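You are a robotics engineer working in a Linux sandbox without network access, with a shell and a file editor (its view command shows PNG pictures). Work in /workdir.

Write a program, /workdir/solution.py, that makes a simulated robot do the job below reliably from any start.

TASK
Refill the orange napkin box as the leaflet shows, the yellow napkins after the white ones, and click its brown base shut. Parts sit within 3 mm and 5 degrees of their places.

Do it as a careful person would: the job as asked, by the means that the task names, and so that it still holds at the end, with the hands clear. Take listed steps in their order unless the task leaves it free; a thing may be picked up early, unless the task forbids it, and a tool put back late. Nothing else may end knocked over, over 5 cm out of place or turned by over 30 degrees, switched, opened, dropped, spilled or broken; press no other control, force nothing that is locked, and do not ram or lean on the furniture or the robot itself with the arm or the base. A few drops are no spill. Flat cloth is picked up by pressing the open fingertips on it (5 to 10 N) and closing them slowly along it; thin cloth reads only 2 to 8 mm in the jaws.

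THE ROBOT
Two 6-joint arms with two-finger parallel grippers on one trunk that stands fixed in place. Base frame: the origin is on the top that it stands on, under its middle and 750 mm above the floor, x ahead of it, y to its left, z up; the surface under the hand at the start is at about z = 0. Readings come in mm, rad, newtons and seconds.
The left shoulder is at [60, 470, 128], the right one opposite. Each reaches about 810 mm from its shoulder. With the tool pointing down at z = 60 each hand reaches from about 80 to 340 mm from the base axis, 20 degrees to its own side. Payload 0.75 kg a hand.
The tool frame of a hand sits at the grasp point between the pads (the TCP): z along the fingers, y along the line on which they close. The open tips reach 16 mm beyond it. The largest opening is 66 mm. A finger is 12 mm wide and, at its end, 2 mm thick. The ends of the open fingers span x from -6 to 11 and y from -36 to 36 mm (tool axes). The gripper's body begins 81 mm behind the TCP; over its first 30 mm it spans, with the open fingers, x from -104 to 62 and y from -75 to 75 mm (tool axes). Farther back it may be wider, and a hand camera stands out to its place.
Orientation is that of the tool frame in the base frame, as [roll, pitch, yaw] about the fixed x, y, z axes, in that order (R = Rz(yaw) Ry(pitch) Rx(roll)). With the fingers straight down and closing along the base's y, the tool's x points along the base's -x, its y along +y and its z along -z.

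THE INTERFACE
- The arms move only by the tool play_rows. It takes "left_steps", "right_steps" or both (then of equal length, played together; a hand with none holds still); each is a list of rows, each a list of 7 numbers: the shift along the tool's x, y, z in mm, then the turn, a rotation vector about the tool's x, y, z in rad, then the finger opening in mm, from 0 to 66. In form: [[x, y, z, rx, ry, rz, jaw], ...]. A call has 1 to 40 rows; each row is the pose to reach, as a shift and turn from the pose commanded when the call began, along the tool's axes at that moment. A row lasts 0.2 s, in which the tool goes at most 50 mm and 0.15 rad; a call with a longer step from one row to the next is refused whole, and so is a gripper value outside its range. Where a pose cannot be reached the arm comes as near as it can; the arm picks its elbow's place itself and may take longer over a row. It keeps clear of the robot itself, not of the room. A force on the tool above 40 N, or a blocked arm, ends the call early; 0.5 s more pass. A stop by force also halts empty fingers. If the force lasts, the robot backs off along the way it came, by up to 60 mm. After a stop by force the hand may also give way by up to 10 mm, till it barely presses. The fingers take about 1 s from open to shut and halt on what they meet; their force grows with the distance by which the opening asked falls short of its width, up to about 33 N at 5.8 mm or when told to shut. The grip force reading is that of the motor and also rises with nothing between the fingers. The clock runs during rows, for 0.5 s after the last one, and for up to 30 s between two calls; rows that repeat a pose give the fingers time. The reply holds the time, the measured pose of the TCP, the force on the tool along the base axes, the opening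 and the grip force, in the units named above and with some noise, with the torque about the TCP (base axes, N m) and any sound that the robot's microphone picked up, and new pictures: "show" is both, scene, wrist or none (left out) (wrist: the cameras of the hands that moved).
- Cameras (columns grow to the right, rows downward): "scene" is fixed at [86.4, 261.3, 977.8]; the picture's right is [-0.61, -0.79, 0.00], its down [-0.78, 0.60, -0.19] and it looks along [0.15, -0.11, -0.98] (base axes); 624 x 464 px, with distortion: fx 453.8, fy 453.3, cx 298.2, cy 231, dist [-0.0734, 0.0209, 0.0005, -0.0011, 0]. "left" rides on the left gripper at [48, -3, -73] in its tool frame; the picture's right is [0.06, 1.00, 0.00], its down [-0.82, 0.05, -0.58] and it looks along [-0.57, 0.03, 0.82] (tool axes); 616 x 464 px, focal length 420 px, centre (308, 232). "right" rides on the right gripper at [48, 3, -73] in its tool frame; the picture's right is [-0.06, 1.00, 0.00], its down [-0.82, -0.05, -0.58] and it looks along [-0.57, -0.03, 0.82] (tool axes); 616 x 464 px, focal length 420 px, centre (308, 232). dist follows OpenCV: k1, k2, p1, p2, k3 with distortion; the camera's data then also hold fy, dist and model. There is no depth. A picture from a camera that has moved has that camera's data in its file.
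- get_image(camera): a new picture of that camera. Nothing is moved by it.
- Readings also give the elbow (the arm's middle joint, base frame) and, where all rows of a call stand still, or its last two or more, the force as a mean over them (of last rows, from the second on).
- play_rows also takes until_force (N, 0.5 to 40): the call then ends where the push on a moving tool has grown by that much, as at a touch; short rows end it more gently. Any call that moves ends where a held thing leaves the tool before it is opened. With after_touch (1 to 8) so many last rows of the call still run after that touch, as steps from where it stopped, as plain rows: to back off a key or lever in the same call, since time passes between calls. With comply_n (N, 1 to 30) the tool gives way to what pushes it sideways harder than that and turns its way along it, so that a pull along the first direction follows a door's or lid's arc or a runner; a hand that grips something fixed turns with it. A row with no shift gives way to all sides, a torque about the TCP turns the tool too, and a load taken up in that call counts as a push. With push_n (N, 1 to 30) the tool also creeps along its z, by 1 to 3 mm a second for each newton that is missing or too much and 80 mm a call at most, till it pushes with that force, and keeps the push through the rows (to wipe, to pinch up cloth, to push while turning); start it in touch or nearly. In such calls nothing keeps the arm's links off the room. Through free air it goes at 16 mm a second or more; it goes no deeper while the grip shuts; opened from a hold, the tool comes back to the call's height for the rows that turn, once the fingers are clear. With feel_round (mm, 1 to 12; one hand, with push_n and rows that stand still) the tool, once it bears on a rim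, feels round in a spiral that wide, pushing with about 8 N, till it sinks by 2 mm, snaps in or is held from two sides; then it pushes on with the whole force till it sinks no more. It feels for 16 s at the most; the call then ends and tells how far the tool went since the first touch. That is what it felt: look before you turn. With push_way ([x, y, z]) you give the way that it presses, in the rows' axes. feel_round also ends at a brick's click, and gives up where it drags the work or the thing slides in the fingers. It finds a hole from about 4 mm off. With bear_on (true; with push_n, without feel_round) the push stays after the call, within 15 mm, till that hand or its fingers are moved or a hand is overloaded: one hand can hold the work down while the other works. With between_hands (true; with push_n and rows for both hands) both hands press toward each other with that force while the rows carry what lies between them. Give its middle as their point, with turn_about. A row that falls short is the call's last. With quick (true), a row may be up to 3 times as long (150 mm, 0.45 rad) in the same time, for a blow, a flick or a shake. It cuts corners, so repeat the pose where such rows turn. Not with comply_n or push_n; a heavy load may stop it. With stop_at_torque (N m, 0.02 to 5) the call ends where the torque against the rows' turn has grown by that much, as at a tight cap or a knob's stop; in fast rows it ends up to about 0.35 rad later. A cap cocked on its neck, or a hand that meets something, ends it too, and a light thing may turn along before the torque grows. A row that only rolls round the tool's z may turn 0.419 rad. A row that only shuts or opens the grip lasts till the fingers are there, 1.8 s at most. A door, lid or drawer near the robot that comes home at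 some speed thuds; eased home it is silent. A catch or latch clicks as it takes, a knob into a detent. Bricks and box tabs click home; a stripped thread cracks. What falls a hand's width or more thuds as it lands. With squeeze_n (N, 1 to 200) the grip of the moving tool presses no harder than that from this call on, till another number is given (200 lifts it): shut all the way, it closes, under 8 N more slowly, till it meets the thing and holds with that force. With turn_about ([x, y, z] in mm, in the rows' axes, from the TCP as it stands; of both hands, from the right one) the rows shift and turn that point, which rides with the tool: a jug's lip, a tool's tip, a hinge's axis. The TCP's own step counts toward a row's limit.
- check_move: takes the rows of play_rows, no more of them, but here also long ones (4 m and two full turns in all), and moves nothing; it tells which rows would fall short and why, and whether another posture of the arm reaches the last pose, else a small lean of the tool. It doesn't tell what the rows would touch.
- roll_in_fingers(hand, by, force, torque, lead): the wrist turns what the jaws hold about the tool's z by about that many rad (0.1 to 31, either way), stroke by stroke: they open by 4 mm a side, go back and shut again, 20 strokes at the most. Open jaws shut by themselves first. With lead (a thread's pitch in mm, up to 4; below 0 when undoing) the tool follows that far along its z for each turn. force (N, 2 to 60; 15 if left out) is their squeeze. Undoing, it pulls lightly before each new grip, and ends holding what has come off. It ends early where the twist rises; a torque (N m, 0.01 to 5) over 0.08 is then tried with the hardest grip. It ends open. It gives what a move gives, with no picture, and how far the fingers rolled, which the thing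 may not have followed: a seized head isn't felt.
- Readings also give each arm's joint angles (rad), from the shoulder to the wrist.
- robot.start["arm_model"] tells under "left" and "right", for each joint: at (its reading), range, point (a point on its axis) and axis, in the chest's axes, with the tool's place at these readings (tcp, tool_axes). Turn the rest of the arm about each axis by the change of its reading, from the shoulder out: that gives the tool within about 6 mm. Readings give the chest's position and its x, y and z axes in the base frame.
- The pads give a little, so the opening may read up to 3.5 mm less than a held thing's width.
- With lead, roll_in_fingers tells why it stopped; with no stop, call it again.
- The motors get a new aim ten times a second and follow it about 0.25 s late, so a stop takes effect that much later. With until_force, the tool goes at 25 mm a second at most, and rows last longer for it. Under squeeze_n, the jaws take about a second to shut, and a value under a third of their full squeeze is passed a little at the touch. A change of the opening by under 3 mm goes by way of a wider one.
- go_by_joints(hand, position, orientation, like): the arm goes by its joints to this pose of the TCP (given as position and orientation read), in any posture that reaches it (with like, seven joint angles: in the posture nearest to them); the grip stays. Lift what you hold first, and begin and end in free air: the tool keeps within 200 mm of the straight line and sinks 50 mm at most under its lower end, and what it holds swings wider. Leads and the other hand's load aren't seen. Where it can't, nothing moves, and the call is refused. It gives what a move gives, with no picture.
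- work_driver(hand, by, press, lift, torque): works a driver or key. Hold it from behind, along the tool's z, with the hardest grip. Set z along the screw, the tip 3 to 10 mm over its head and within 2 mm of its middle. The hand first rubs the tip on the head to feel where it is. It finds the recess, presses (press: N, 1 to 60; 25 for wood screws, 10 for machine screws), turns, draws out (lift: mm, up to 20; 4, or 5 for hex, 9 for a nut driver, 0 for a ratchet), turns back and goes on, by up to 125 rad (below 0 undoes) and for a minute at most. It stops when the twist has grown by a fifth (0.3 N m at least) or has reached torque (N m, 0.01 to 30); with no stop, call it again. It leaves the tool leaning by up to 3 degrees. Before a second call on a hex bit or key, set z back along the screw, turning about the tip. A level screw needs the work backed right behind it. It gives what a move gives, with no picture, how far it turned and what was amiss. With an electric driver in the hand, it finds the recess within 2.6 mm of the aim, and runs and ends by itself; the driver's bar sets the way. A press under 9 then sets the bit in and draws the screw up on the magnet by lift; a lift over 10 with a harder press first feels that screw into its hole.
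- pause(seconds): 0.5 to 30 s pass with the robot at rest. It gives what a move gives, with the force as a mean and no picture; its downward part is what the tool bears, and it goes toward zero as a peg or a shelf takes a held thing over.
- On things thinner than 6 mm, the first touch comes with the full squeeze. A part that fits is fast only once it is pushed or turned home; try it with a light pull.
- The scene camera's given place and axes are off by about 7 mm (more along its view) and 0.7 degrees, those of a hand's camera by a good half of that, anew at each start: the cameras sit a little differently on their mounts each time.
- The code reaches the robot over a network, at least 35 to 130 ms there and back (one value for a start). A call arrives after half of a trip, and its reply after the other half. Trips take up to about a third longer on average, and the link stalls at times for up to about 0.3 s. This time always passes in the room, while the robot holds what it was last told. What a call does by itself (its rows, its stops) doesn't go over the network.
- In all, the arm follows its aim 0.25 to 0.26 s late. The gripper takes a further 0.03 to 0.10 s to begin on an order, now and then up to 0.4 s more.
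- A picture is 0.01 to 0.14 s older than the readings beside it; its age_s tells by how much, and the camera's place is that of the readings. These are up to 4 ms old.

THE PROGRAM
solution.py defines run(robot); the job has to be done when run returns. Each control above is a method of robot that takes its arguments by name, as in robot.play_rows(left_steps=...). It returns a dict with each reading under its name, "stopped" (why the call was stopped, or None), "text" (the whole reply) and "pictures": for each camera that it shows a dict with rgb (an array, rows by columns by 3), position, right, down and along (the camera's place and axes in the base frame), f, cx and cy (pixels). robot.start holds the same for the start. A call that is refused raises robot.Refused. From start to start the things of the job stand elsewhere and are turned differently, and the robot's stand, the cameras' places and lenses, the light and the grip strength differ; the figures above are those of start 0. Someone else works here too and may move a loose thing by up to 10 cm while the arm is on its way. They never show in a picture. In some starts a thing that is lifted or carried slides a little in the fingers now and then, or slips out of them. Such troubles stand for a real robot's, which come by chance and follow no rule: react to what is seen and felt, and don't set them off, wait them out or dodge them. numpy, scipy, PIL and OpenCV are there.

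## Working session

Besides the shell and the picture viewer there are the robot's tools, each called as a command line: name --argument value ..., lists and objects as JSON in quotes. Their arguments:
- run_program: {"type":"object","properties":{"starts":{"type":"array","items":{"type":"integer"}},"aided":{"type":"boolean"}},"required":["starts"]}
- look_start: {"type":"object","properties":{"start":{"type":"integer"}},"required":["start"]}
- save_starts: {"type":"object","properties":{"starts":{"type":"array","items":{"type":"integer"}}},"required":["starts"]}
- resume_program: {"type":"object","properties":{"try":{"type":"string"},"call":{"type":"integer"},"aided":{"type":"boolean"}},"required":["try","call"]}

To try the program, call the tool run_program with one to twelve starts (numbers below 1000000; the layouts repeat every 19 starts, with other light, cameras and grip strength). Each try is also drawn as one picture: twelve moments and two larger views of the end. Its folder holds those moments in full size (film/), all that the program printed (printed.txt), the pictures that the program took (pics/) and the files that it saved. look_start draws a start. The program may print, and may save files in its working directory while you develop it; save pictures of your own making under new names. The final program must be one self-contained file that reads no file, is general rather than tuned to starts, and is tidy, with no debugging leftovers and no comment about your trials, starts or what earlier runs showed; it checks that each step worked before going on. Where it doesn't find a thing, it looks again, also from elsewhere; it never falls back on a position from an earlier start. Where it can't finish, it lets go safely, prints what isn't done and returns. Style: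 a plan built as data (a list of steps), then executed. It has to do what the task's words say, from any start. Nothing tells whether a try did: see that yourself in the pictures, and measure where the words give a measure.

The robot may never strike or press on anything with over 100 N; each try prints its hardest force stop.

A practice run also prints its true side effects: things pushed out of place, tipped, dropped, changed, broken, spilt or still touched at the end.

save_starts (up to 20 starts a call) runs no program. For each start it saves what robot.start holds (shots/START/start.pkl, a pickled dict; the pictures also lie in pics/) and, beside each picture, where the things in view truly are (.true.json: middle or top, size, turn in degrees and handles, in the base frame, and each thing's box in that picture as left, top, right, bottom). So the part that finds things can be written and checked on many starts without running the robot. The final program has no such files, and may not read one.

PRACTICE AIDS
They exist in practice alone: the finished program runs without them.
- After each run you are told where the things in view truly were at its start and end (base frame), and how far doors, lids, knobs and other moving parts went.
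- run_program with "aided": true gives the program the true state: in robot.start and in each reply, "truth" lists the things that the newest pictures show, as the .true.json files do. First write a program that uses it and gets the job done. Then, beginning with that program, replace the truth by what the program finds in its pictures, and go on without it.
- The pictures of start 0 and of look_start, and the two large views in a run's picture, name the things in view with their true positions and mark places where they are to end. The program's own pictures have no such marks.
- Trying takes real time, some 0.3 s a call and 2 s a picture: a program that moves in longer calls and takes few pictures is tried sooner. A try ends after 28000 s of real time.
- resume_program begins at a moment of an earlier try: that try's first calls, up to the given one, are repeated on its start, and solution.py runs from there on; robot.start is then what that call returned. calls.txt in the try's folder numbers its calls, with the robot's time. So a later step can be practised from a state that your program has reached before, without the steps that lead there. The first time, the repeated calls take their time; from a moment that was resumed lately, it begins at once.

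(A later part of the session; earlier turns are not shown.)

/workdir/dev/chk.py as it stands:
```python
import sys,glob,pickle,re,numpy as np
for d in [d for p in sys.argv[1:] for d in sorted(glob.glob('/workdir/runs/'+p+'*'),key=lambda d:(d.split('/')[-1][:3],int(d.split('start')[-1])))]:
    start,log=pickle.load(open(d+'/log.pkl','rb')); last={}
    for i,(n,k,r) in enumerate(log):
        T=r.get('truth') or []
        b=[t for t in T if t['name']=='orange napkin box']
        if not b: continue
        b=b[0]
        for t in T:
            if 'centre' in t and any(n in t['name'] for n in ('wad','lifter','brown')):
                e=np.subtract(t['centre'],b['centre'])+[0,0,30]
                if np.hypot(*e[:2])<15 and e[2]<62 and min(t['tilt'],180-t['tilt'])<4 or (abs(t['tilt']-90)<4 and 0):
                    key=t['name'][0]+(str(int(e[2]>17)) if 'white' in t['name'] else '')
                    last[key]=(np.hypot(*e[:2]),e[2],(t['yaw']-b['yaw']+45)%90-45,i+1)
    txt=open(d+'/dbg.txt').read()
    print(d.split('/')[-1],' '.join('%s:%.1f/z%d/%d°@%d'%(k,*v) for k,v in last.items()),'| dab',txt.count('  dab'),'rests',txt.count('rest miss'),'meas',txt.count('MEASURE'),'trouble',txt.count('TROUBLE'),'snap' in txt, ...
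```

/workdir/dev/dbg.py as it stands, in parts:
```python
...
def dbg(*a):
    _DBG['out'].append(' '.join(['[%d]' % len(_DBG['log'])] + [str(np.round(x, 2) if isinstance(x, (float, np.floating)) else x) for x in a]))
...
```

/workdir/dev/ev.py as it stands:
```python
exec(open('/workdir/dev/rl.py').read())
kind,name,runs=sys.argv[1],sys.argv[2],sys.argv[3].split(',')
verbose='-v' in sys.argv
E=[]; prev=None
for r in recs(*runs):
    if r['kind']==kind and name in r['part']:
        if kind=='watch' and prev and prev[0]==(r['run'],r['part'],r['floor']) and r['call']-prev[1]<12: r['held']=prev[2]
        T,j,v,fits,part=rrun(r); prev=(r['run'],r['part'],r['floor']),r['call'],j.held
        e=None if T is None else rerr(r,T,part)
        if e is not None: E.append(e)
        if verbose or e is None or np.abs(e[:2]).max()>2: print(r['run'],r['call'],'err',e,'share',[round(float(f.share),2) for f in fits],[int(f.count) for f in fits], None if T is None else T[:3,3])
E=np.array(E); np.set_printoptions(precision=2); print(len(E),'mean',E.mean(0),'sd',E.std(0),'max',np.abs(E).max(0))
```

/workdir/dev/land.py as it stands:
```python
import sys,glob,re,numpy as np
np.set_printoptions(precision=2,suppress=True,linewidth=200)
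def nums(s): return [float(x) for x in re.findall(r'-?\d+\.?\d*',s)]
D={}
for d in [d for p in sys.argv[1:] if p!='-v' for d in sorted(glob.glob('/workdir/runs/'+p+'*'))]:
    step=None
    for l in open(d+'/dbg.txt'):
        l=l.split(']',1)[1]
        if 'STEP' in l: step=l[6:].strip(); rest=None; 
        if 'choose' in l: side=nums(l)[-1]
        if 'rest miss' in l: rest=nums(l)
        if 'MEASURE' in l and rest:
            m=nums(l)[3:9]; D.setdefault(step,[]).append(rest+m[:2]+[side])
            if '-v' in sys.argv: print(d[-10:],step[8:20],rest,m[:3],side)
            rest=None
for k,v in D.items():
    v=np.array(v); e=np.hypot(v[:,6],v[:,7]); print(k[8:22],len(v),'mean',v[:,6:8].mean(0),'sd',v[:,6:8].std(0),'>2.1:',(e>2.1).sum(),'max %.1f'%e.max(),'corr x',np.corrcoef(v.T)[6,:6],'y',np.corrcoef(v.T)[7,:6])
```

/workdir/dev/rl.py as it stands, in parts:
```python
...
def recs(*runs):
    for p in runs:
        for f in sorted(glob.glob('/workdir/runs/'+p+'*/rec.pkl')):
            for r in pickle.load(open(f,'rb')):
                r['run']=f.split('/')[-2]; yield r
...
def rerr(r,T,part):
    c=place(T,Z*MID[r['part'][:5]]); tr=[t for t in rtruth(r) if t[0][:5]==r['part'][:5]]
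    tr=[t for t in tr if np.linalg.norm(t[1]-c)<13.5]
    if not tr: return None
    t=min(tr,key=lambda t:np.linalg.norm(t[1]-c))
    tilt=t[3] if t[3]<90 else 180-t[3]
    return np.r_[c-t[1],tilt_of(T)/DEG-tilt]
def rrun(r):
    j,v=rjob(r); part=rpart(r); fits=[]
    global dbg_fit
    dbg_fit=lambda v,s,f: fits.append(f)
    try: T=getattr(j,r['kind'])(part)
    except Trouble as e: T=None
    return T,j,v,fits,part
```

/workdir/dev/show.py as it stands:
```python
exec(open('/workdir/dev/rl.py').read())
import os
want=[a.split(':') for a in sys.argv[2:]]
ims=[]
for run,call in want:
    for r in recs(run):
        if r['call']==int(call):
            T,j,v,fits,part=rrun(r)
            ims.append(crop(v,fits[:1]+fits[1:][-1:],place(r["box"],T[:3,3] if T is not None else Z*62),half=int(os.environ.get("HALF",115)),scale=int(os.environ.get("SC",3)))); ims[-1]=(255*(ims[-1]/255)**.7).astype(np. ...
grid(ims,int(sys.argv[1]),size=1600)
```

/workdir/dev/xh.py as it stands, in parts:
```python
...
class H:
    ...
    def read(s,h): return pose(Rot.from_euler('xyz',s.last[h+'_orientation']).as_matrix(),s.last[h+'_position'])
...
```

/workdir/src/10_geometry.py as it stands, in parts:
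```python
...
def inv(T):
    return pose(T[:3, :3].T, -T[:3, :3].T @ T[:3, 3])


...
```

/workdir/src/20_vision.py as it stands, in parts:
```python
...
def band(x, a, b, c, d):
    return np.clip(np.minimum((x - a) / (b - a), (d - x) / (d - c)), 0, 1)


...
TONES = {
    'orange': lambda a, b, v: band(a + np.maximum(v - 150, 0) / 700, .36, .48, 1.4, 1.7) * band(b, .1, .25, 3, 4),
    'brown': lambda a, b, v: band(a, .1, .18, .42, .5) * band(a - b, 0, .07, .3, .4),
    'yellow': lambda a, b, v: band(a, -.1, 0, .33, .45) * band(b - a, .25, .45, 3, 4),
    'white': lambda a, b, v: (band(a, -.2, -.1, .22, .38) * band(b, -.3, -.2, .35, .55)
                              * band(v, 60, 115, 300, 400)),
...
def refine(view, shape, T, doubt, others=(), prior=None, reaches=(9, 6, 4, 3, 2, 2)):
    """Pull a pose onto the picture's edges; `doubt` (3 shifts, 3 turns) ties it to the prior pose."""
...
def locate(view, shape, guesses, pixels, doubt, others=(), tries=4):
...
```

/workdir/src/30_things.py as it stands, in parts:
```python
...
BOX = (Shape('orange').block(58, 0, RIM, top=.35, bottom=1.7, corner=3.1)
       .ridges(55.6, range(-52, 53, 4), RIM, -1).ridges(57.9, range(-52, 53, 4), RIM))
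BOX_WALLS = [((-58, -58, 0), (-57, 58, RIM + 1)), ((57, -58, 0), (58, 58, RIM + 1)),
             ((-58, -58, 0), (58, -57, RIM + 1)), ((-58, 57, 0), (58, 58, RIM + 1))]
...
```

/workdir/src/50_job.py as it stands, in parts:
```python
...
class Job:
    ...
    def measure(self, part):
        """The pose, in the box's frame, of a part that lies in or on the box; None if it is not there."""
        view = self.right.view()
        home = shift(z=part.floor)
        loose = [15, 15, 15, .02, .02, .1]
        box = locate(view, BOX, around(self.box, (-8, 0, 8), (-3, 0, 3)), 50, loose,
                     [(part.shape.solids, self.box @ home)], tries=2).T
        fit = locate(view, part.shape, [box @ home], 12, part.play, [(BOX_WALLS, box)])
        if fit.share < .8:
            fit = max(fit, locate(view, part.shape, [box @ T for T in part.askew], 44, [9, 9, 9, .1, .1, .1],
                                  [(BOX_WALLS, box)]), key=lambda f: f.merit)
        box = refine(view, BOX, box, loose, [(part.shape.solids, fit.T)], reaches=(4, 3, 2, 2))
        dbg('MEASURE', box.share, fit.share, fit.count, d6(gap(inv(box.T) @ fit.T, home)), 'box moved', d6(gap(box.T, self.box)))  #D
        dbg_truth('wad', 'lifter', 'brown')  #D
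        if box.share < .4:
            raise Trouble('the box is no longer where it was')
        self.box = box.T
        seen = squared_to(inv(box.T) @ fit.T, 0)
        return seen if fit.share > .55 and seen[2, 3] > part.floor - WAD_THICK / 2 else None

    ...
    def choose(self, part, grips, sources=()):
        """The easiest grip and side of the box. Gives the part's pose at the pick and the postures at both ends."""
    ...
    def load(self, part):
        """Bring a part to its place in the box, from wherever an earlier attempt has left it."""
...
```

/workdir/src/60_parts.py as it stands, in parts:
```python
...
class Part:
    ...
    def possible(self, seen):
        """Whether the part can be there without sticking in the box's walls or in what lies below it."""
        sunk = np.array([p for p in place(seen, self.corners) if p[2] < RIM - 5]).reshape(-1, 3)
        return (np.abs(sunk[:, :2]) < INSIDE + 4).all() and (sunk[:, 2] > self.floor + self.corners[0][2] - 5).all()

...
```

run_program --starts '[5,7,12,13,14,15]' --aided true

```text
start 5: the program ran to its end; ended at 343 s after 189 calls; force stops 0; side effects: none; picture: runs/017_start5/film.png
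truly, at the start (base frame, mm): orange napkin box middle [261.0, -56.0, 30.0], turned -142.0 degrees; white napkin wad middle [252.0, 491.0, 61.0], turned -88.0 degrees; white napkin wad middle [253.0, 443.0, 61.0], turned -88.0 degrees; yellow napkin wad middle [256.0, 395.0, 61.0], turned -88.0 degrees; lifter plate middle [288.0, 303.0, 15.0], turned -53.0 degrees; brown snap base middle [268.0, 159.0, 36.0], turned -87.0 degrees; spray bottle middle [540.0, -560.0, 135.0], turned 110.0 degrees; sponge middle [510.0, -410.0, 16.0]; open paper napkin middle [290.0, -480.0, 1.0], its own corners [[193.0, -368.0, 0.0], [178.0, -577.0, 0.0], [387.0, -592.0, 0.0], [402.0, -383.0, 0.0]], 100% lying open; standing paper napkin middle [299.0, -240.0, 90.0], its own corners [[298.0, -208.0, 40.0], [303.0, -272.0, 40.0], [305.0, -282.0, 138.0], [292.0, -198.0, 138.0]], 8% lying open; pepper shaker middle [530.0, -270.0, 44.0], turned -90.0 degrees; full napkin box middle [300.0, -240.0, 35.0], turned -82.0 degrees; boxed napkin stack middle [300.0, -240.0, 22.0]; full napkin box base middle [300.0, -240.0, 7.0], turned -82.0 degrees; salt shaker middle [520.0, -200.0, 44.0], turned -90.0 degrees; napkin box base middle [452.0, 464.0, 7.0], turned -84.0 degrees
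truly, at the end (base frame, mm): orange napkin box middle [265.0, -58.0, 30.0], turned -140.0 degrees; lifter plate middle [267.0, -58.0, 51.0], turned -140.0 degrees; brown snap base middle [265.0, -58.0, 58.0], turned -50.0 degrees; standing paper napkin middle [299.0, -240.0, 90.0], its own corners [[298.0, -208.0, 40.0], [303.0, -272.0, 40.0], [305.0, -282.0, 138.0], [292.0, -198.0, 138.0]], 8% lying open; open paper napkin middle [290.0, -480.0, 1.0], its own corners [[193.0, -368.0, 0.0], [178.0, -577.0, 0.0], [387.0, -592.0, 0.0], [402.0, -383.0, 0.0]], 100% lying open; refill board middle [261.0, 301.0, 19.0], turned -87.0 degrees; full napkin box middle [300.0, -240.0, 35.0], turned -82.0 degrees; boxed napkin stack middle [300.0, -240.0, 22.0]; full napkin box base middle [300.0, -240.0, 7.0], turned -82.0 degrees; napkin box base middle [452.0, 464.0, 7.0], turned -84.0 degrees; spray bottle trigger middle [553.0, -594.0, 225.0], turned to -0.0 degrees (shut 0.0, open 20.0); sponge middle [510.0, -410.0, 16.0]; spray bottle middle [540.0, -560.0, 135.0], turned 110.0 degrees; napkin wrapper middle [238.0, 738.0, 19.0]; napkin stack middle [235.0, 746.0, 17.0]; pepper shaker middle [530.0, -270.0, 44.0], turned -90.0 degrees
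truly, parts that move: spray bottle trigger turns from 0 (shut) to 20 (open) degrees: -0 at the start, -0 to -0 on the way, -0 at the end
The box is refilled and its base is shut.

start 7: the program ran to its end; ended at 359 s after 200 calls; force stops 0; side effects: none; picture: runs/017_start7/film.png
truly, at the start (base frame, mm): orange napkin box middle [260.0, -104.0, 30.0], turned 80.0 degrees; white napkin wad middle [262.0, 437.0, 61.0], turned -88.0 degrees; white napkin wad middle [264.0, 389.0, 61.0], turned -89.0 degrees; yellow napkin wad middle [266.0, 341.0, 61.0], turned -89.0 degrees; lifter plate middle [293.0, 250.0, 15.0], turned -123.0 degrees; brown snap base middle [276.0, 106.0, 36.0], turned -88.0 degrees; sponge middle [510.0, -460.0, 16.0]; spray bottle middle [540.0, -610.0, 135.0], turned 110.0 degrees; standing paper napkin middle [299.0, -290.0, 90.0], its own corners [[298.0, -258.0, 40.0], [303.0, -322.0, 40.0], [305.0, -332.0, 138.0], [292.0, -248.0, 138.0]], 8% lying open; spray bottle trigger middle [553.0, -644.0, 225.0], turned to -0.0 degrees (shut 0.0, open 20.0); open paper napkin middle [290.0, -530.0, 1.0], its own corners [[193.0, -418.0, 0.0], [178.0, -627.0, 0.0], [387.0, -642.0, 0.0], [402.0, -433.0, 0.0]], 100% lying open; full napkin box middle [300.0, -290.0, 35.0], turned -82.0 degrees; pepper shaker middle [530.0, -320.0, 44.0], turned -90.0 degrees; boxed napkin stack middle [300.0, -290.0, 22.0]; full napkin box base middle [300.0, -290.0, 7.0], turned -82.0 degrees; salt shaker middle [520.0, -250.0, 44.0], turned -90.0 degrees
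truly, at the end (base frame, mm): orange napkin box middle [263.0, -109.0, 30.0], turned 80.0 degrees; lifter plate middle [264.0, -108.0, 51.0], turned -100.0 degrees; brown snap base middle [263.0, -109.0, 58.0], turned -100.0 degrees; standing paper napkin middle [299.0, -290.0, 90.0], its own corners [[298.0, -258.0, 40.0], [303.0, -322.0, 40.0], [305.0, -332.0, 138.0], [292.0, -248.0, 138.0]], 8% lying open; full napkin box middle [300.0, -290.0, 35.0], turned -82.0 degrees; boxed napkin stack middle [300.0, -290.0, 22.0]; open paper napkin middle [290.0, -530.0, 1.0], its own corners [[193.0, -418.0, 0.0], [178.0, -627.0, 0.0], [387.0, -642.0, 0.0], [402.0, -433.0, 0.0]], 100% lying open; full napkin box base middle [300.0, -290.0, 7.0], turned -82.0 degrees; refill board middle [270.0, 248.0, 19.0], turned -88.0 degrees; napkin box base middle [448.0, 342.0, 7.0], turned -82.0 degrees; napkin wrapper middle [238.0, 688.0, 19.0]; napkin stack middle [235.0, 696.0, 17.0]; sponge middle [510.0, -460.0, 16.0]; pepper shaker middle [530.0, -320.0, 44.0], turned -90.0 degrees; spray bottle trigger middle [553.0, -644.0, 225.0], turned to -0.0 degrees (shut 0.0, open 20.0); spray bottle middle [540.0, -610.0, 135.0], turned 110.0 degrees
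truly, parts that move: spray bottle trigger turns from 0 (shut) to 20 (open) degrees: -0 at the start, -0 to -0 on the way, -0 at the end
The box is refilled and its base is shut.

start 12: the program ran to its end; ended at 334 s after 191 calls; force stops 0; side effects: none; picture: runs/017_start12/film.png
truly, at the start (base frame, mm): orange napkin box middle [229.0, -112.0, 30.0], turned 59.0 degrees; white napkin wad middle [289.0, 416.0, 61.0], turned -93.0 degrees; white napkin wad middle [285.0, 368.0, 61.0], turned -93.0 degrees; yellow napkin wad middle [280.0, 320.0, 61.0], turned -93.0 degrees; lifter plate middle [213.0, 227.0, 15.0], turned 144.0 degrees; brown snap base middle [259.0, 85.0, 36.0], turned -95.0 degrees; napkin box leaflet middle [500.0, 82.0, 133.0], turned -94.0 degrees; standing paper napkin middle [299.0, -290.0, 90.0], its own corners [[298.0, -258.0, 40.0], [303.0, -322.0, 40.0], [305.0, -332.0, 138.0], [292.0, -248.0, 138.0]], 8% lying open; full napkin box middle [300.0, -290.0, 35.0], turned -82.0 degrees; refill board middle [272.0, 226.0, 19.0], turned -95.0 degrees; boxed napkin stack middle [300.0, -290.0, 22.0]; full napkin box base middle [300.0, -290.0, 7.0], turned -82.0 degrees; salt shaker middle [520.0, -250.0, 44.0], turned -90.0 degrees; napkin box base middle [452.0, 424.0, 7.0], turned -91.0 degrees; pepper shaker middle [530.0, -320.0, 44.0], turned -90.0 degrees
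truly, at the end (base frame, mm): orange napkin box middle [232.0, -115.0, 30.0], turned 62.0 degrees; lifter plate middle [232.0, -116.0, 51.0], turned 151.0 degrees; brown snap base middle [232.0, -115.0, 58.0], turned -118.0 degrees; standing paper napkin middle [299.0, -290.0, 90.0], its own corners [[298.0, -258.0, 40.0], [303.0, -322.0, 40.0], [305.0, -332.0, 138.0], [292.0, -248.0, 138.0]], 8% lying open; full napkin box middle [300.0, -290.0, 35.0], turned -82.0 degrees; boxed napkin stack middle [300.0, -290.0, 22.0]; open paper napkin middle [290.0, -530.0, 1.0], its own corners [[193.0, -418.0, 0.0], [178.0, -627.0, 0.0], [387.0, -642.0, 0.0], [402.0, -433.0, 0.0]], 100% lying open; full napkin box base middle [300.0, -290.0, 7.0], turned -82.0 degrees; napkin box base middle [452.0, 424.0, 7.0], turned -91.0 degrees; refill board middle [272.0, 226.0, 19.0], turned -95.0 degrees; napkin wrapper middle [238.0, 688.0, 19.0]; napkin stack middle [235.0, 696.0, 17.0]; sponge middle [510.0, -460.0, 16.0]; pepper shaker middle [530.0, -320.0, 44.0], turned -90.0 degrees; spray bottle middle [540.0, -610.0, 135.0], turned 110.0 degrees; salt shaker middle [520.0, -250.0, 44.0], turned -90.0 degrees
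The box is refilled and its base is shut.

start 13: the program ran to its end; ended at 410 s after 221 calls; force stops 0; side effects: none; picture: runs/017_start13/film.png
truly, at the start (base frame, mm): orange napkin box middle [259.0, -107.0, 30.0], turned -35.0 degrees; white napkin wad middle [244.0, 415.0, 61.0], turned -83.0 degrees; white napkin wad middle [248.0, 367.0, 61.0], turned -83.0 degrees; yellow napkin wad middle [252.0, 319.0, 61.0], turned -83.0 degrees; lifter plate middle [202.0, 192.0, 15.0], turned -66.0 degrees; brown snap base middle [270.0, 84.0, 36.0], turned -85.0 degrees; sponge middle [510.0, -460.0, 16.0]; spray bottle middle [540.0, -610.0, 135.0], turned 110.0 degrees; standing paper napkin middle [299.0, -290.0, 90.0], its own corners [[298.0, -258.0, 40.0], [303.0, -322.0, 40.0], [305.0, -332.0, 138.0], [292.0, -248.0, 138.0]], 8% lying open; open paper napkin middle [290.0, -530.0, 1.0], its own corners [[193.0, -418.0, 0.0], [178.0, -627.0, 0.0], [387.0, -642.0, 0.0], [402.0, -433.0, 0.0]], 100% lying open; full napkin box middle [300.0, -290.0, 35.0], turned -82.0 degrees; pepper shaker middle [530.0, -320.0, 44.0], turned -90.0 degrees; full napkin box base middle [300.0, -290.0, 7.0], turned -82.0 degrees; salt shaker middle [520.0, -250.0, 44.0], turned -90.0 degrees; refill board middle [259.0, 225.0, 19.0], turned -85.0 degrees; napkin box base middle [446.0, 399.0, 7.0], turned -92.0 degrees
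truly, at the end (base frame, mm): orange napkin box middle [255.0, -115.0, 30.0], turned -36.0 degrees; lifter plate middle [255.0, -112.0, 51.0], turned -126.0 degrees; brown snap base middle [255.0, -115.0, 58.0], turned -126.0 degrees; standing paper napkin middle [299.0, -290.0, 90.0], its own corners [[298.0, -258.0, 40.0], [303.0, -322.0, 40.0], [305.0, -332.0, 138.0], [292.0, -248.0, 138.0]], 8% lying open; full napkin box middle [300.0, -290.0, 35.0], turned -82.0 degrees; boxed napkin stack middle [300.0, -290.0, 22.0]; open paper napkin middle [290.0, -530.0, 1.0], its own corners [[193.0, -418.0, 0.0], [178.0, -627.0, 0.0], [387.0, -642.0, 0.0], [402.0, -433.0, 0.0]], 100% lying open; full napkin box base middle [300.0, -290.0, 7.0], turned -82.0 degrees; napkin box base middle [446.0, 399.0, 7.0], turned -92.0 degrees; refill board middle [259.0, 225.0, 19.0], turned -85.0 degrees; napkin wrapper middle [238.0, 688.0, 19.0]; napkin stack middle [235.0, 696.0, 17.0]; sponge middle [510.0, -460.0, 16.0]; pepper shaker middle [530.0, -320.0, 44.0], turned -90.0 degrees; spray bottle middle [540.0, -610.0, 135.0], turned 110.0 degrees; salt shaker middle [520.0, -250.0, 44.0], turned -90.0 degrees
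The box is refilled and its base is shut.

start 14: the program ran to its end; ended at 427 s after 224 calls; force stops 0; side effects: none; picture: runs/017_start14/film.png
truly, at the start (base frame, mm): orange napkin box middle [339.0, -72.0, 30.0], turned 67.0 degrees; white napkin wad middle [317.0, 455.0, 61.0], turned -90.0 degrees; white napkin wad middle [318.0, 407.0, 61.0], turned -90.0 degrees; yellow napkin wad middle [318.0, 359.0, 61.0], turned -90.0 degrees; lifter plate middle [341.0, 245.0, 15.0], turned 143.0 degrees; brown snap base middle [321.0, 123.0, 36.0], turned -89.0 degrees; refill board middle [320.0, 265.0, 19.0], turned -89.0 degrees; standing paper napkin middle [349.0, -240.0, 90.0], its own corners [[348.0, -208.0, 40.0], [353.0, -272.0, 40.0], [355.0, -282.0, 138.0], [342.0, -198.0, 138.0]], 8% lying open; napkin box leaflet middle [537.0, 100.0, 133.0], turned -89.0 degrees; full napkin box middle [350.0, -240.0, 35.0], turned -82.0 degrees; napkin box base middle [489.0, 540.0, 7.0], turned -110.0 degrees; full napkin box base middle [350.0, -240.0, 7.0], turned -82.0 degrees; napkin box middle [627.0, 463.0, 30.0], turned -117.0 degrees; salt shaker middle [570.0, -200.0, 44.0], turned -90.0 degrees; pepper shaker middle [580.0, -270.0, 44.0], turned -90.0 degrees
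truly, at the end (base frame, mm): orange napkin box middle [342.0, -70.0, 30.0], turned 68.0 degrees; brown snap base middle [342.0, -70.0, 58.0], turned -112.0 degrees; standing paper napkin middle [349.0, -240.0, 90.0], its own corners [[348.0, -208.0, 40.0], [353.0, -272.0, 40.0], [355.0, -282.0, 138.0], [342.0, -198.0, 138.0]], 8% lying open; open paper napkin middle [340.0, -480.0, 1.0], its own corners [[243.0, -368.0, 0.0], [228.0, -577.0, 0.0], [437.0, -592.0, 0.0], [452.0, -383.0, 0.0]], 100% lying open; full napkin box middle [350.0, -240.0, 35.0], turned -82.0 degrees; refill board middle [320.0, 265.0, 19.0], turned -89.0 degrees; boxed napkin stack middle [350.0, -240.0, 22.0]; full napkin box base middle [350.0, -240.0, 7.0], turned -82.0 degrees; napkin box base middle [489.0, 540.0, 7.0], turned -110.0 degrees; sponge middle [560.0, -410.0, 16.0]; napkin wrapper middle [288.0, 738.0, 19.0]; spray bottle middle [590.0, -560.0, 135.0], turned 110.0 degrees; napkin stack middle [285.0, 746.0, 17.0]; pepper shaker middle [580.0, -270.0, 44.0], turned -90.0 degrees
The box is refilled and its base is shut.

start 15: the program ran to its end; ended at 368 s after 205 calls; force stops 0; side effects: none; picture: runs/017_start15/film.png
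truly, at the start (base frame, mm): orange napkin box middle [254.0, -29.0, 30.0], turned -100.0 degrees; white napkin wad middle [325.0, 481.0, 61.0], turned -93.0 degrees; white napkin wad middle [323.0, 433.0, 61.0], turned -93.0 degrees; yellow napkin wad middle [321.0, 385.0, 61.0], turned -93.0 degrees; lifter plate middle [337.0, 293.0, 15.0], turned -66.0 degrees; brown snap base middle [313.0, 150.0, 36.0], turned -92.0 degrees; open paper napkin middle [340.0, -480.0, 1.0], its own corners [[243.0, -368.0, 0.0], [228.0, -577.0, 0.0], [437.0, -592.0, 0.0], [452.0, -383.0, 0.0]], 100% lying open; spray bottle middle [590.0, -560.0, 135.0], turned 110.0 degrees; spray bottle trigger middle [603.0, -594.0, 225.0], turned to -0.0 degrees (shut 0.0, open 20.0); sponge middle [560.0, -410.0, 16.0]; standing paper napkin middle [349.0, -240.0, 90.0], its own corners [[348.0, -208.0, 40.0], [353.0, -272.0, 40.0], [355.0, -282.0, 138.0], [342.0, -198.0, 138.0]], 8% lying open; refill board middle [318.0, 291.0, 19.0], turned -92.0 degrees; full napkin box middle [350.0, -240.0, 35.0], turned -82.0 degrees; boxed napkin stack middle [350.0, -240.0, 22.0]; napkin box base middle [495.0, 433.0, 7.0], turned -86.0 degrees; full napkin box base middle [350.0, -240.0, 7.0], turned -82.0 degrees
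truly, at the end (base frame, mm): orange napkin box middle [251.0, -30.0, 30.0], turned -99.0 degrees; lifter plate middle [251.0, -29.0, 51.0], turned -99.0 degrees; brown snap base middle [251.0, -30.0, 58.0], turned -99.0 degrees; standing paper napkin middle [349.0, -240.0, 90.0], its own corners [[348.0, -208.0, 40.0], [353.0, -272.0, 40.0], [355.0, -282.0, 138.0], [342.0, -198.0, 138.0]], 8% lying open; open paper napkin middle [340.0, -480.0, 1.0], its own corners [[243.0, -368.0, 0.0], [228.0, -577.0, 0.0], [437.0, -592.0, 0.0], [452.0, -383.0, 0.0]], 100% lying open; refill board middle [318.0, 291.0, 19.0], turned -92.0 degrees; full napkin box middle [350.0, -240.0, 35.0], turned -82.0 degrees; boxed napkin stack middle [350.0, -240.0, 22.0]; full napkin box base middle [350.0, -240.0, 7.0], turned -82.0 degrees; napkin box base middle [495.0, 433.0, 7.0], turned -86.0 degrees; spray bottle trigger middle [603.0, -594.0, 225.0], turned to -0.0 degrees (shut 0.0, open 20.0); napkin wrapper middle [288.0, 738.0, 19.0]; napkin stack middle [285.0, 746.0, 17.0]; sponge middle [560.0, -410.0, 16.0]; spray bottle middle [590.0, -560.0, 135.0], turned 110.0 degrees; pepper shaker middle [580.0, -270.0, 44.0], turned -90.0 degrees
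truly, parts that move: spray bottle trigger turns from 0 (shut) to 20 (open) degrees: -0 at the start, -0 to -0 on the way, -0 at the end
The box is refilled and its base is shut.
```

```bash
cd /workdir; python3 dev/chk.py 017; python3 dev/land.py 017 -v | sort -k2,3 | cut -c1-110; for r in 5 7 12 13 14 15; do echo -n "$r: "; grep -E "STEP|rest miss" runs/017_start$r/dbg.txt | sed -e 's/\[ */[/g' -e 's/  */ /g' | awk '/STEP/{printf "| "} /rest/{printf "%s %s %s ", $4,$5,$6}'; echo; done
```

```text
017_start5 w0:1.4/z9/0°@188 w1:2.8/z23/-1°@188 y:1.0/z37/0°@188 l:2.0/z51/0°@188 b:0.0/z58/0°@188 | dab 1 rests 5 meas 7 trouble 0 True False
017_start7 w0:1.0/z9/0°@200 w1:2.0/z23/-1°@200 y:1.0/z37/-1°@200 l:1.4/z51/0°@200 b:0.0/z58/0°@200 | dab 1 rests 7 meas 8 trouble 0 True False
017_start12 w0:1.0/z9/0°@191 w1:2.0/z23/0°@191 y:2.2/z37/-1°@191 l:1.0/z51/-1°@191 b:0.0/z58/0°@191 | dab 1 rests 7 meas 7 trouble 0 True False
017_start13 w0:2.0/z9/0°@221 w1:2.8/z23/0°@221 y:1.4/z37/0°@221 l:3.0/z51/0°@221 b:0.0/z58/0°@221 | dab 0 rests 11 meas 8 trouble 0 True False
017_start14 w0:3.2/z9/-1°@224 w1:3.2/z23/0°@224 y:1.0/z37/0°@224 l:1.0/z51/0°@224 b:0.0/z58/0°@224 | dab 5 rests 5 meas 12 trouble 0 True False
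017_start15 w0:0.0/z9/-1°@205 w1:1.0/z23/0°@205 y:1.4/z37/1°@205 l:1.0/z51/0°@205 b:0.0/z58/0°@205 | dab 1 rests 6 meas 8 trouble 0 True False
017_start5 first white  [-0.3, 0.2, 0.3, 0.0, -0.0, 0.1] [-2.3, 0.1, -0.0] -52.31
017_start7 first white  [1.4, 0.1, -0.4, -0.1, -0.2, 0.3] [-2.6, 0.3, -0.1] -100.57
17_start12 first white  [-1.2, -0.0, 0.1, -0.1, -0.1, 0.2] [-2.1, 0.0, -0.1] -120.44
17_start13 first white  [1.9, -0.6, 2.1, 0.0, 0.2, 0.1] [-0.9, -0.4, -0.0] -125.78
17_start14 first white  [0.5, -0.1, -1.2, 0.4, 0.1, -0.2] [3.1, -3.1, 3.8] -22.77
17_start15 first white  [0.3, 0.0, 1.3, 0.1, -0.1, 0.0] [-1.5, -0.0, -0.1] -100.44
017_start5 lifter plate [-1.1, 0.4, -0.0, 0.1, 0.3, 0.0] [0.3, 0.7, -1.2] -51.81
017_start7 lifter plate [0.4, 0.6, 0.1, -0.2, -0.0, -0.1] [-0.7, 0.9, -0.1] -100.52
17_start12 lifter plate [0.6, 0.5, 1.9, 0.0, 0.0, -0.2] [1.2, 0.6, -0.1] -119.95
17_start13 lifter plate [0.2, -0.4, -1.7, 0.4, -0.3, 0.1] [2.3, -0.9, 0.9] -36.48
17_start14 lifter plate [1.1, -0.1, 0.5, 0.2, -0.0, 0.1] [-0.1, 0.5, 0.0] -22.63
17_start15 lifter plate [0.6, 0.7, 1.0, -0.4, -0.2, -0.4] [2.9, 0.3, 0.1] -10.86
lifter plate o 6 mean [0.98 0.35] sd [1.29 0.59] >2.1: 2 max 2.9 corr x [ 0.08 -0.08 -0.07 -0.09 -0.68 -0.45] 
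017_start5 second white [-0.2, -0.6, -0.4, -0.0, 0.1, -0.0] [-1.3, -0.7, -0.0] -52.14
017_start7 second white [0.3, -0.6, -0.1, 0.0, 0.4, -0.2] [-1.9, -0.1, -0.1] -100.55
17_start12 second white [-1.3, 0.3, 1.4, -0.4, -0.3, 0.5] [-2.6, -0.5, -0.1] -120.02
17_start13 second white [2.2, 0.2, 3.0, 0.7, -0.1, 1.6] [-1.7, 0.7, -0.0] -125.88
17_start14 second white [0.8, 0.4, -1.9, 0.2, 0.1, -0.0] [-1.9, 0.1, -0.0] -22.62
17_start15 second white [0.3, 0.1, 0.2, -0.0, 0.2, -0.1] [-2.4, 0.1, -0.1] -100.66
yellow wad in  6 mean [ 0.58 -0.53] sd [0.86 0.88] >2.1: 0 max 2.0 corr x [-0.07  0.32  0.45  0.59 -0.36 -0.53
second white w 6 mean [-1.97 -0.07] sd [0.43 0.45] >2.1: 2 max 2.6 corr x [ 0.45 -0.56 -0.15  0.53  0.31  0.09
first white wa 6 mean [-1.05 -0.52] sd [1.94 1.17] >2.1: 3 max 4.4 corr x [ 0.14 -0.31 -0.41  0.94  0.58 -0.88
017_start5 yellow wad i [-0.3, 0.2, -0.0, 0.1, 0.0, -0.8] [1.5, -1.3, -0.0] -52.06
017_start7 yellow wad i [0.7, -0.5, -0.2, 0.1, 0.1, -0.3] [0.2, -0.6, -0.1] -100.64
17_start12 yellow wad i [0.7, 0.2, -1.6, -0.2, -0.0, 0.2] [-1.0, 1.2, -0.1] -119.91
17_start13 yellow wad i [-1.2, -1.0, 2.3, 0.2, 0.1, 0.4] [0.3, -1.5, -0.1] -125.65
17_start14 yellow wad i [0.5, 0.5, 1.1, 0.0, -0.1, 0.0] [1.2, -0.7, 0.0] -22.52
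17_start15 yellow wad i [1.0, 0.3, 0.2, 0.1, -0.0, 0.0] [1.3, -0.3, -0.0] -100.86
5: | | [0.3 -1.9 0. [-0.3 0.2 0.3] | [-0.2 -0.6 -0.4] | [-0.3 0.2 -0. | [-1.1 0.4 -0. | | | 
7: | | [-0.4 -1.7 0.3] [1.4 0.1 -0.4] | [-0.1 -0.9 0.2] [-0. -0.9 -0.4] [0.3 -0.6 -0.1] | [0.7 -0.5 -0.2] | [0.4 0.6 0.1] | | | 
12: | | [1.6 -1. 1.5] [0.7 -0.9 1.3] [0.1 -1.1 -0.3] [-1.2 -0. 0.1] | [-1.3 0.3 1.4] | [0.7 0.2 -1.6] | [0.6 0.5 1.9] | | | 
13: | | [-3.9 -0.9 -1.1] [1.9 -0.6 2.1] | [1.5 0.7 7.6] [2.2 0.2 3. | [-0.6 -1.4 1.2] [-0. -2.6 2. [-0.3 -1.7 2. [-1.2 -1. 2.3] | [1.5 -0.4 -1. [-1.1 1.9 -1.2] [0.2 -0.4 -1.7] | | | 
14: | | [0.5 -0.1 -1.2] | [0.8 0.4 -1.9] | [0.5 0.5 1.1] | [1.3 0.5 0.6] [1.1 -0.1 0.5] | | | 
15: | | [0.3 0. 1.3] | [0.3 0.1 0.2] | [1. 0.3 0.2] | [7.4 -1.5 4.6] [-1.9 -1.8 1.6] [0.6 0.7 1. | | | 
```

```bash
cd /workdir && python3 dev/trace.py 017_start13 | cut -c1-150 | awk '$1>100'
```

```text
108 ['l'] box [256.0, -111.0] side -125 {'w0': (1, 1), 'w1': (2, 1)} 
109 ['l'] box [256.0, -111.0] side -125 {'w0': (0, 1)} 
113 ['l'] box [256.0, -111.0] side -125 {'y': (-1, 1)} 
115 get box [256.0, -111.0] side -125 {} ['MEASURE 0.87 1.0 71.0 [0.3 -1.5 -0.1] [0.1 -0.1 -0.', 'STEP']
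142 get box [256.0, -111.0] side -36 {'l': (2, -1)} ['rest miss [1.5 -0.4 -1. ] [0.6 0.3 0.1]']
144 ['l'] box [256.0, -111.0] side -36 {'l': (1, 2)} 
147 ['l'] box [256.0, -111.0] side -36 {'l': (1, 0)} 
149 ['l'] box [256.0, -111.0] side -36 {'l': (1, -1)} 
152 get box [256.0, -111.0] side -36 {} ['MEASURE 0.81 0.8 113.95 [2.3 -0.9 0.9] [-0.5 -0. 90']
159 ['r'] box [256.0, -111.0] side -36 {'l': (1, 0)} 
163 get box [256.0, -111.0] side -36 {} ['MEASURE 0.81 0.79 112.54 [2.9 -1. 1.6] [-0.5 -0.2 9']
167 ['r'] box [256.0, -111.0] side -36 {'l': (0, 2)} 
171 get box [256.0, -111.0] side -36 {} ['MEASURE 0.81 0.83 120.99 [-1.1 1.3 0. ] [0. -0.3 -0', 'STEP']
194 ['l'] box [256.0, -111.0] side -126 {'w0': (1, 1)} 
198 ['l'] box [256.0, -113.0] side -126 {'w0': (0, 1), 'w1': (1, 1), 'l': (-1, 2)} 
201 ['l'] box [256.0, -113.0] side -126 {'y': (-2, 1)} 
205 get box [256.0, -113.0] side -126 {} ['MEASURE 1.0 0.9 135.52 [-0.7 -0.1 0.2] [0.2 -0.5 0.', 'STEP']
214 ['r'] box [255.0, -114.0] side -126 {'w0': (1, 1), 'w1': (2, 1), 'y': (-1, 1), 'l': (0, 3)} ['press']
215 ['r'] box [255.0, -115.0] side -126 {'w0': (0, 2), 'w1': (2, 2)} 
217 get box [255.0, -115.0] side -126 {} ['MEASURE 1.0 0.91 136.8 [-0.5 -0. -0.9] [0.2 -0.3 0.', 'STEP']
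```

```bash
cd /workdir && python3 dev/trace.py 017_start14 | cut -c1-150 | awk '$1<160'; cat > dev/foot.py <<'E'
import sys,glob,pickle,re,numpy as np
for d in [d for p in sys.argv[1:] for d in sorted(glob.glob('/workdir/runs/'+p+'*'))]:
    start,log=pickle.load(open(d+'/log.pkl','rb')); txt=open(d+'/dbg.txt').read()
    sides=[(int(m[1]),float(m[2])) for m in re.finditer(r'\[(\d+)\] choose.*side (\S+)',txt)]
    out=[]
    for i,(n,k,r) in enumerate(log):
        if 'left_steps' in k and k['left_steps'][-1][6]==40 and len(k['left_steps'])==2:
            a=np.radians([s for c,s in sides if c<=i][-1]); layer=len(out); row=[]
            b0=None
            for j in range(i-1,i+4):
                T=log[j][2]['truth']; b=[t for t in T if t['name']=='orange napkin box'][0]; b0=b0 or b
                w=max((t for t in T if 'wad' in t['name'] and np.hypot(*np.subtract(t['centre'],b['centre'])[:2])<60),key=lambda t:t['centre'][2])
                x=np.subtract(w['centre'],b['centre'])[:2]@[np.cos(a),np.sin(a)]; th=np.radians(min(w['tilt'],180-w['tilt']))
                row.append('%2d°/%4.1f'%(np.degrees(th)+.5,55.5-(x+52.5*np.cos(th)-7*np.sin(th))))
            out.append(' '.join(row[::2]+row[-2:-1])+' b%+.0f'%(np.subtract(b['centre'],b0['centre'])[:2]@[np.cos(a),np.sin(a)]))
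    print(d[-7:],' | '.join(out))
E
python3 dev/foot.py 016 017
```

```text
/workdir/runs/017_start14
35 ['l'] box [339.0, -72.0] side -22 {'w0': (-2, 1)} 
37 get box [339.0, -72.0] side -22 {} ['MEASURE 0.91 0.79 31.44 [3.1 -3.1 3.8] [-6.8 1.5 17']
43 ['r'] box [340.0, -72.0] side -22 {'w0': (-3, 1)} ['dab [-2. -0. -0.] [-0.8 -1.6 -4. ] [2.8, 3.5, 3']
47 get box [340.0, -72.0] side -22 {} ['MEASURE 0.91 0.74 28.86 [3.1 -1.9 -0. ] [4.1 0.9 -9']
50 ['r'] box [340.0, -71.0] side -22 {'w0': (-3, 0)} ['dab [-2. -0. -0.] [-1. -2. -5.] [3.6, 3.5, 7.4]']
54 get box [340.0, -71.0] side -22 {} ['MEASURE 0.91 0.95 38.79 [-2.6 -0.1 0. ] [-0. 0. -0.']
57 ['r'] box [340.0, -71.0] side -22 {'w0': (-2, 0)} ['dab [2.6 0.1 0. ] [-0.9 -1.8 -4.5] [0.7, 0.2, 5']
61 get box [340.0, -71.0] side -22 {} ['MEASURE 0.91 0.76 29.0 [2.8 -1.7 0.3] [3.6 -0. -92.']
64 ['r'] box [340.0, -71.0] side -22 {'w0': (-2, 1)} ['dab [-2. -0. -0.] [-1.4 -2.7 -7. ] [1.0, 1.7, 8']
65 ['r'] box [341.0, -71.0] side -22 {'w0': (-3, 1)} 
68 get box [341.0, -71.0] side -22 {} ['MEASURE 0.91 0.79 30.0 [3.9 -3.5 2.4] [-5.3 -2.7 17']
71 ['r'] box [341.0, -71.0] side -22 {} ['dab [-2. -0. -0.] [-1.5 -3. -8. ] [0.0, -1.1, 6']
72 ['r'] box [341.0, -70.0] side -22 {'w0': (-3, 0)} 
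75 get box [341.0, -70.0] side -22 {} ['MEASURE 0.9 0.94 37.46 [-2.7 0.1 -0. ] [-0. 0. -0.3', 'STEP']
102 ['l'] box [341.0, -70.0] side -22 {'w1': (-2, 0)} 
104 get box [341.0, -70.0] side -22 {} ['MEASURE 0.93 0.94 42.29 [-1.9 0.1 -0. ] [-0. -0. 0.', 'STEP']
131 ['l'] box [341.0, -70.0] side -22 {'w1': (-3, 1), 'y': (1, -2)} 
133 get box [341.0, -70.0] side -22 {} ['MEASURE 0.91 1.0 49.0 [1.2 -0.7 0. ] [-0.1 -0.1 0.2', 'STEP']
158 ['l'] box [341.0, -70.0] side -22 {'y': (0, -2)} 
_start0 51°/16.2 41°/16.9  0°/ 4.4  0°/ 4.4 b+0 | 51°/13.1 33°/12.7  0°/ 4.9  0°/ 4.9 b+0 | 50°/12.9 23°/ 8.2  0°/ 6.2  0°/ 6.2 b+0
start11 51°/16.9 42°/17.1  0°/ 5.0  0°/ 5.0 b-1 | 50°/11.1 32°/ 9.7  0°/ 4.0  0°/ 4.0 b+0 | 51°/12.8 25°/ 7.8  0°/ 3.0  0°/ 3.0 b+0
_start3 51°/15.9 40°/16.3  0°/ 4.5  0°/ 4.5 b+0 | 51°/12.2 32°/11.5  0°/ 6.0  0°/ 6.0 b+0 | 51°/13.6 24°/ 8.6  0°/ 2.1  0°/ 2.1 b+0
_start4 50°/15.7 40°/15.4  0°/ 5.9  0°/ 5.9 b+0 | 50°/13.5 32°/11.3  0°/ 4.7  0°/ 4.7 b+0 | 51°/13.1 25°/ 7.2  0°/ 3.4  0°/ 3.4 b+0
_start8 51°/16.9 42°/17.2  0°/ 5.0  0°/ 5.0 b+0 | 50°/12.2 31°/10.2  0°/ 4.1  0°/ 4.1 b+0 | 50°/10.1 24°/ 7.5  0°/ 3.1  0°/ 3.1 b+0
_start9 50°/15.9 41°/16.4  0°/ 5.0  0°/ 5.0 b+0 | 50°/13.6 34°/14.5  0°/ 5.8  0°/ 5.8 b+0 | 51°/13.8 24°/ 6.5  0°/ 3.4  0°/ 3.4 b+0
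start12 51°/14.9 42°/15.3  0°/ 5.2  0°/ 5.2 b+0 | 51°/14.9 34°/13.2  0°/ 6.1  0°/ 6.1 b+0 | 51°/11.8 25°/ 7.8  0°/ 3.5  0°/ 3.5 b+0
start13 52°/10.9 44°/12.6  0°/ 3.8  0°/ 3.8 b+0 | 51°/11.5 34°/10.1  0°/ 5.2  0°/ 5.2 b+0 | 51°/13.1 26°/ 6.6  0°/ 3.2  0°/ 3.2 b+0
start14 50°/11.5 41°/12.5  0°/ 5.2  0°/ 5.2 b+0 | 50°/11.5 34°/12.4  0°/ 4.8  0°/ 4.8 b+0 | 50°/12.4 22°/ 4.6  0°/ 1.3  0°/ 1.3 b+0
start15 51°/12.8 41°/12.4  0°/ 4.2  0°/ 4.2 b+0 | 51°/12.8 33°/11.4  0°/ 6.1  0°/ 6.1 b+0 | 51°/12.6 24°/ 7.6  0°/ 2.0  0°/ 2.0 b+0
_start5 51°/14.3 41°/14.1  0°/ 5.2  0°/ 5.2 b+0 | 51°/13.5 32°/ 7.5  0°/ 5.0  0°/ 5.0 b+0 | 51°/12.9 24°/ 6.0  0°/ 1.4  0°/ 1.4 b+0
_start7 50°/10.8 41°/12.2  0°/ 6.1  0°/ 6.1 b+0 | 51°/13.6 31°/10.0  0°/ 6.1  0°/ 6.1 b+0 | 51°/12.4 24°/ 8.2  0°/ 4.0  0°/ 4.0 b+0
```

```bash
cd /workdir && (python3 dev/rec.py 016 > /dev/null &) ; python3 dev/rec.py 017 >/dev/null; sleep 5; sed -i 's/fits\[:1\]+fits\[1:\]\[-1:\]/fits[:1]+fits[1:][int(os.environ.get("K",-1)):][:1]/' dev/show.py; K=0 python3 dev/show.py 2 017_start14:37 017_start13:152; python3 dev/ev.py measure white 017_start14 -v
```

```text
017_start14 37 err [ 4.8 -3.1  4.3  4.6] share [0.91, 0.68, 0.79] [230, 26, 31] [ 3.1 -3.1  6.3]
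017_start14 47 err [ 6.  -2.   0.4  3.8] share [0.91, 0.73, 0.74] [230, 28, 28] [ 3.1 -1.9  2.5]
017_start14 54 err [0.1 1.1 0.5 0. ] share [0.91, 0.95] [228, 38] [-2.6 -0.1  2.5]
017_start14 61 err [ 4.4 -1.2  0.8  3.2] share [0.91, 0.72, 0.76] [228, 28, 29] [ 2.8 -1.7  2.8]
017_start14 68 err [ 6.6 -3.4  2.9  3.9] share [0.9, 0.77, 0.79] [227, 30, 30] [ 3.9 -3.5  4.9]
017_start14 75 err [0.1 1.3 0.5 0. ] share [0.9, 0.94] [226, 37] [-2.7  0.1  2.5]
017_start14 104 err [-0.   0.8  0.5  0. ] share [0.93, 0.94] [234, 42] [-1.9  0.1 16.5]
7 mean [ 3.14 -0.94  1.43  2.21] sd [2.75 1.86 1.44 1.93] max [6.64 3.4  4.31 4.57]
```

View /workdir/v/a.png

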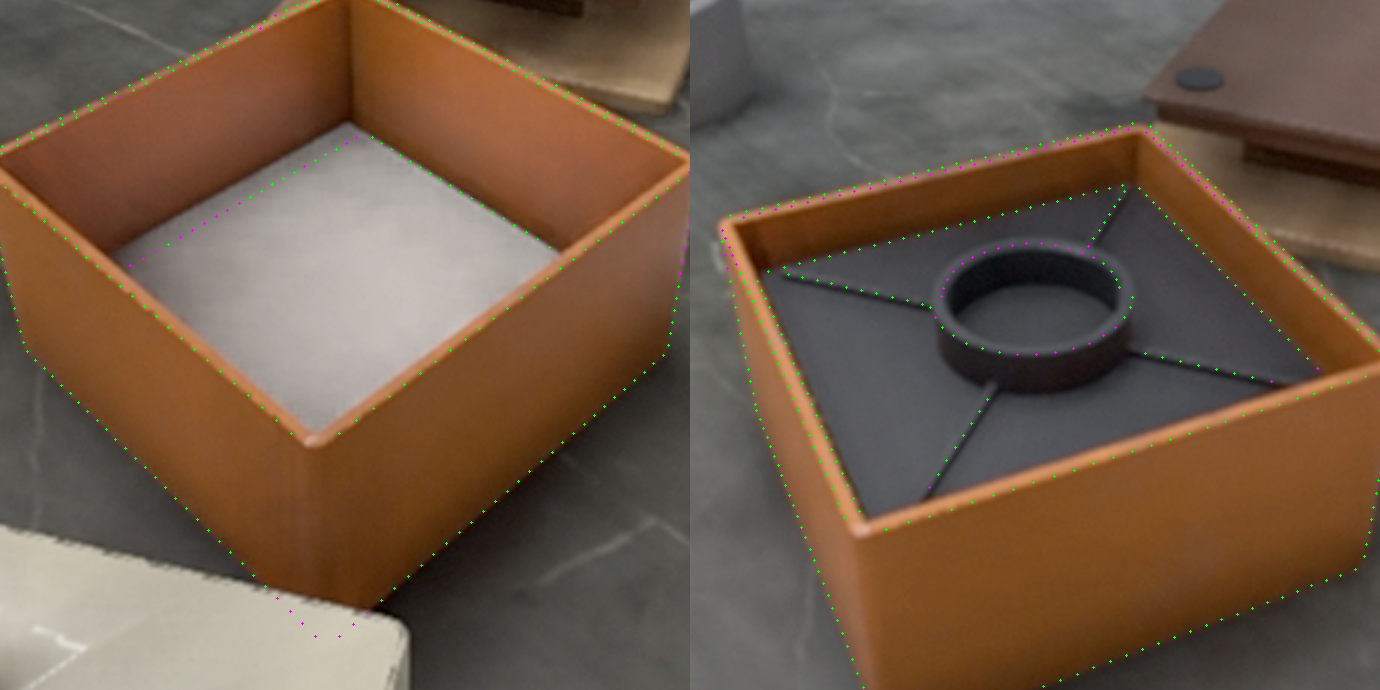

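```bash
cd /workdir && python3 - <<'E'
p='src/50_job.py'; s=open(p).read()
old=s[s.index("        if fit.share < .8:\n            fit = max(fit, locate(view, part.shape, [box @ T"):s.index("        box = refine(view, BOX, box, loose")]
new='''        if fit.share < .8:
            askew = locate(view, part.shape, [box @ T for T in part.askew], 44, [9, 9, 9, .1, .1, .1],
                           [(BOX_WALLS, box)])
            fit = askew if askew.merit > fit.merit + .1 and part.possible(inv(box) @ askew.T) else fit
'''
s=s.replace(old,new)
open(p,'w').write(s)
E
cat > /tmp/evw.py <<'E'
exec(open('/workdir/dev/rl.py').read())
lo,hi=map(float,sys.argv[1:3])
TONES['white']=lambda a, b, v: (band(a, -.2, -.1, .22, .38) * band(b, -.3, -.2, .35, .55)* band(v, lo, hi, 300, 400))
for kind in ('measure','watch'):
    E=[];S=[];prev=None
    for r in recs('015','016','017'):
        if r['kind']!=kind or 'white' not in r['part']: continue
        if kind=='watch' and prev and prev[0]==(r['run'],r['floor']) and r['call']-prev[1]<12: r['held']=prev[2]
        T,j,v,fits,part=rrun(r); prev=(r['run'],r['floor']),r['call'],j.held
        e=None if T is None else rerr(r,T,part)
        S.append(max(f.share for f in fits[1:]))
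        if e is None or np.abs(e[:2]).max()>2.5: print('  ',r['run'],r['call'],e)
        if e is not None: E.append(e)
    E=np.array(E); np.set_printoptions(precision=2); print(lo,hi,kind,len(E),'mean',E.mean(0),'sd',E.std(0),'share',np.percentile(S,[0,10,50]))
E
python3 /tmp/evw.py 60 115 > /tmp/o1.txt & python3 /tmp/evw.py 30 70; wait; cat /tmp/o1.txt
```

```text
   016_start8 74 [-2.6  0.3  0.6  0.2]
30.0 70.0 measure 54 mean [0.11 0.05 0.49 0.08] sd [0.71 0.53 0.05 0.05] share [0.98 0.99 1.  ]
   015_start3 27 [ 3.87  1.89  4.09 -0.31]
   015_start3 29 [3.85 1.37 4.08 0.14]
   015_start3 31 [ 3.25  1.14  4.26 -0.06]
   015_start3 35 [3.71 1.33 3.86 0.01]
   015_start3 59 [3.76 0.88 1.04 0.07]
   015_start8 27 [-3.22 -0.67 -2.06  0.42]
   015_start8 45 [-4.8   0.12  3.56  0.59]
   016_start0 59 [-2.94  0.36 -1.63 -0.28]
   017_start13 29 [-2.79  0.02 -2.54 -1.38]
   017_start13 31 [-2.57  0.05 -2.39 -1.2 ]
   017_start13 33 [-2.79  0.18 -1.72 -1.83]
   017_start13 35 [-2.94  0.54 -1.94 -1.27]
   017_start13 37 [-3.08  0.02 -3.38 -0.87]
30.0 70.0 watch 125 mean [-0.7  -0.04 -0.49 -0.5 ] sd [1.33 0.63 1.19 0.52] share [0.87 0.97 1.  ]
   016_start8 74 [-2.6  0.3  0.6  0.2]
   017_start14 37 [ 6.8 -0.4  0.5  0.1]
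   017_start14 47 [7.1 0.2 0.5 0. ]
   017_start14 61 [6.2 0.7 0.5 0. ]
   017_start14 68 [7.2 0.2 0.5 0.1]
60.0 115.0 measure 54 mean [0.62 0.04 0.49 0.08] sd [1.89 0.53 0.05 0.05] share [0.74 0.83 1.  ]
   015_start3 27 [ 3.87  1.89  4.09 -0.31]
   015_start3 29 [3.85 1.37 4.08 0.14]
   015_start3 31 [ 3.25  1.14  4.26 -0.06]
   015_start3 35 [3.71 1.33 3.86 0.01]
   015_start3 59 [3.76 0.88 1.04 0.07]
   015_start8 27 [-3.22 -0.67 -2.06  0.42]
   015_start8 45 [-4.84  0.13  3.56  0.58]
   016_start0 59 [-2.94  0.36 -1.63 -0.28]
   017_start13 29 [-2.79  0.02 -2.54 -1.38]
   017_start13 31 [-2.57  0.05 -2.39 -1.2 ]
   017_start13 33 [-2.79  0.18 -1.72 -1.83]
   017_start13 35 [-2.94  0.54 -1.94 -1.27]
   017_start13 37 [-3.12  0.19 -3.39 -0.89]
60.0 115.0 watch 125 mean [-0.7  -0.04 -0.49 -0.51] sd [1.33 0.63 1.19 0.52] share [0.87 0.96 0.99]
```

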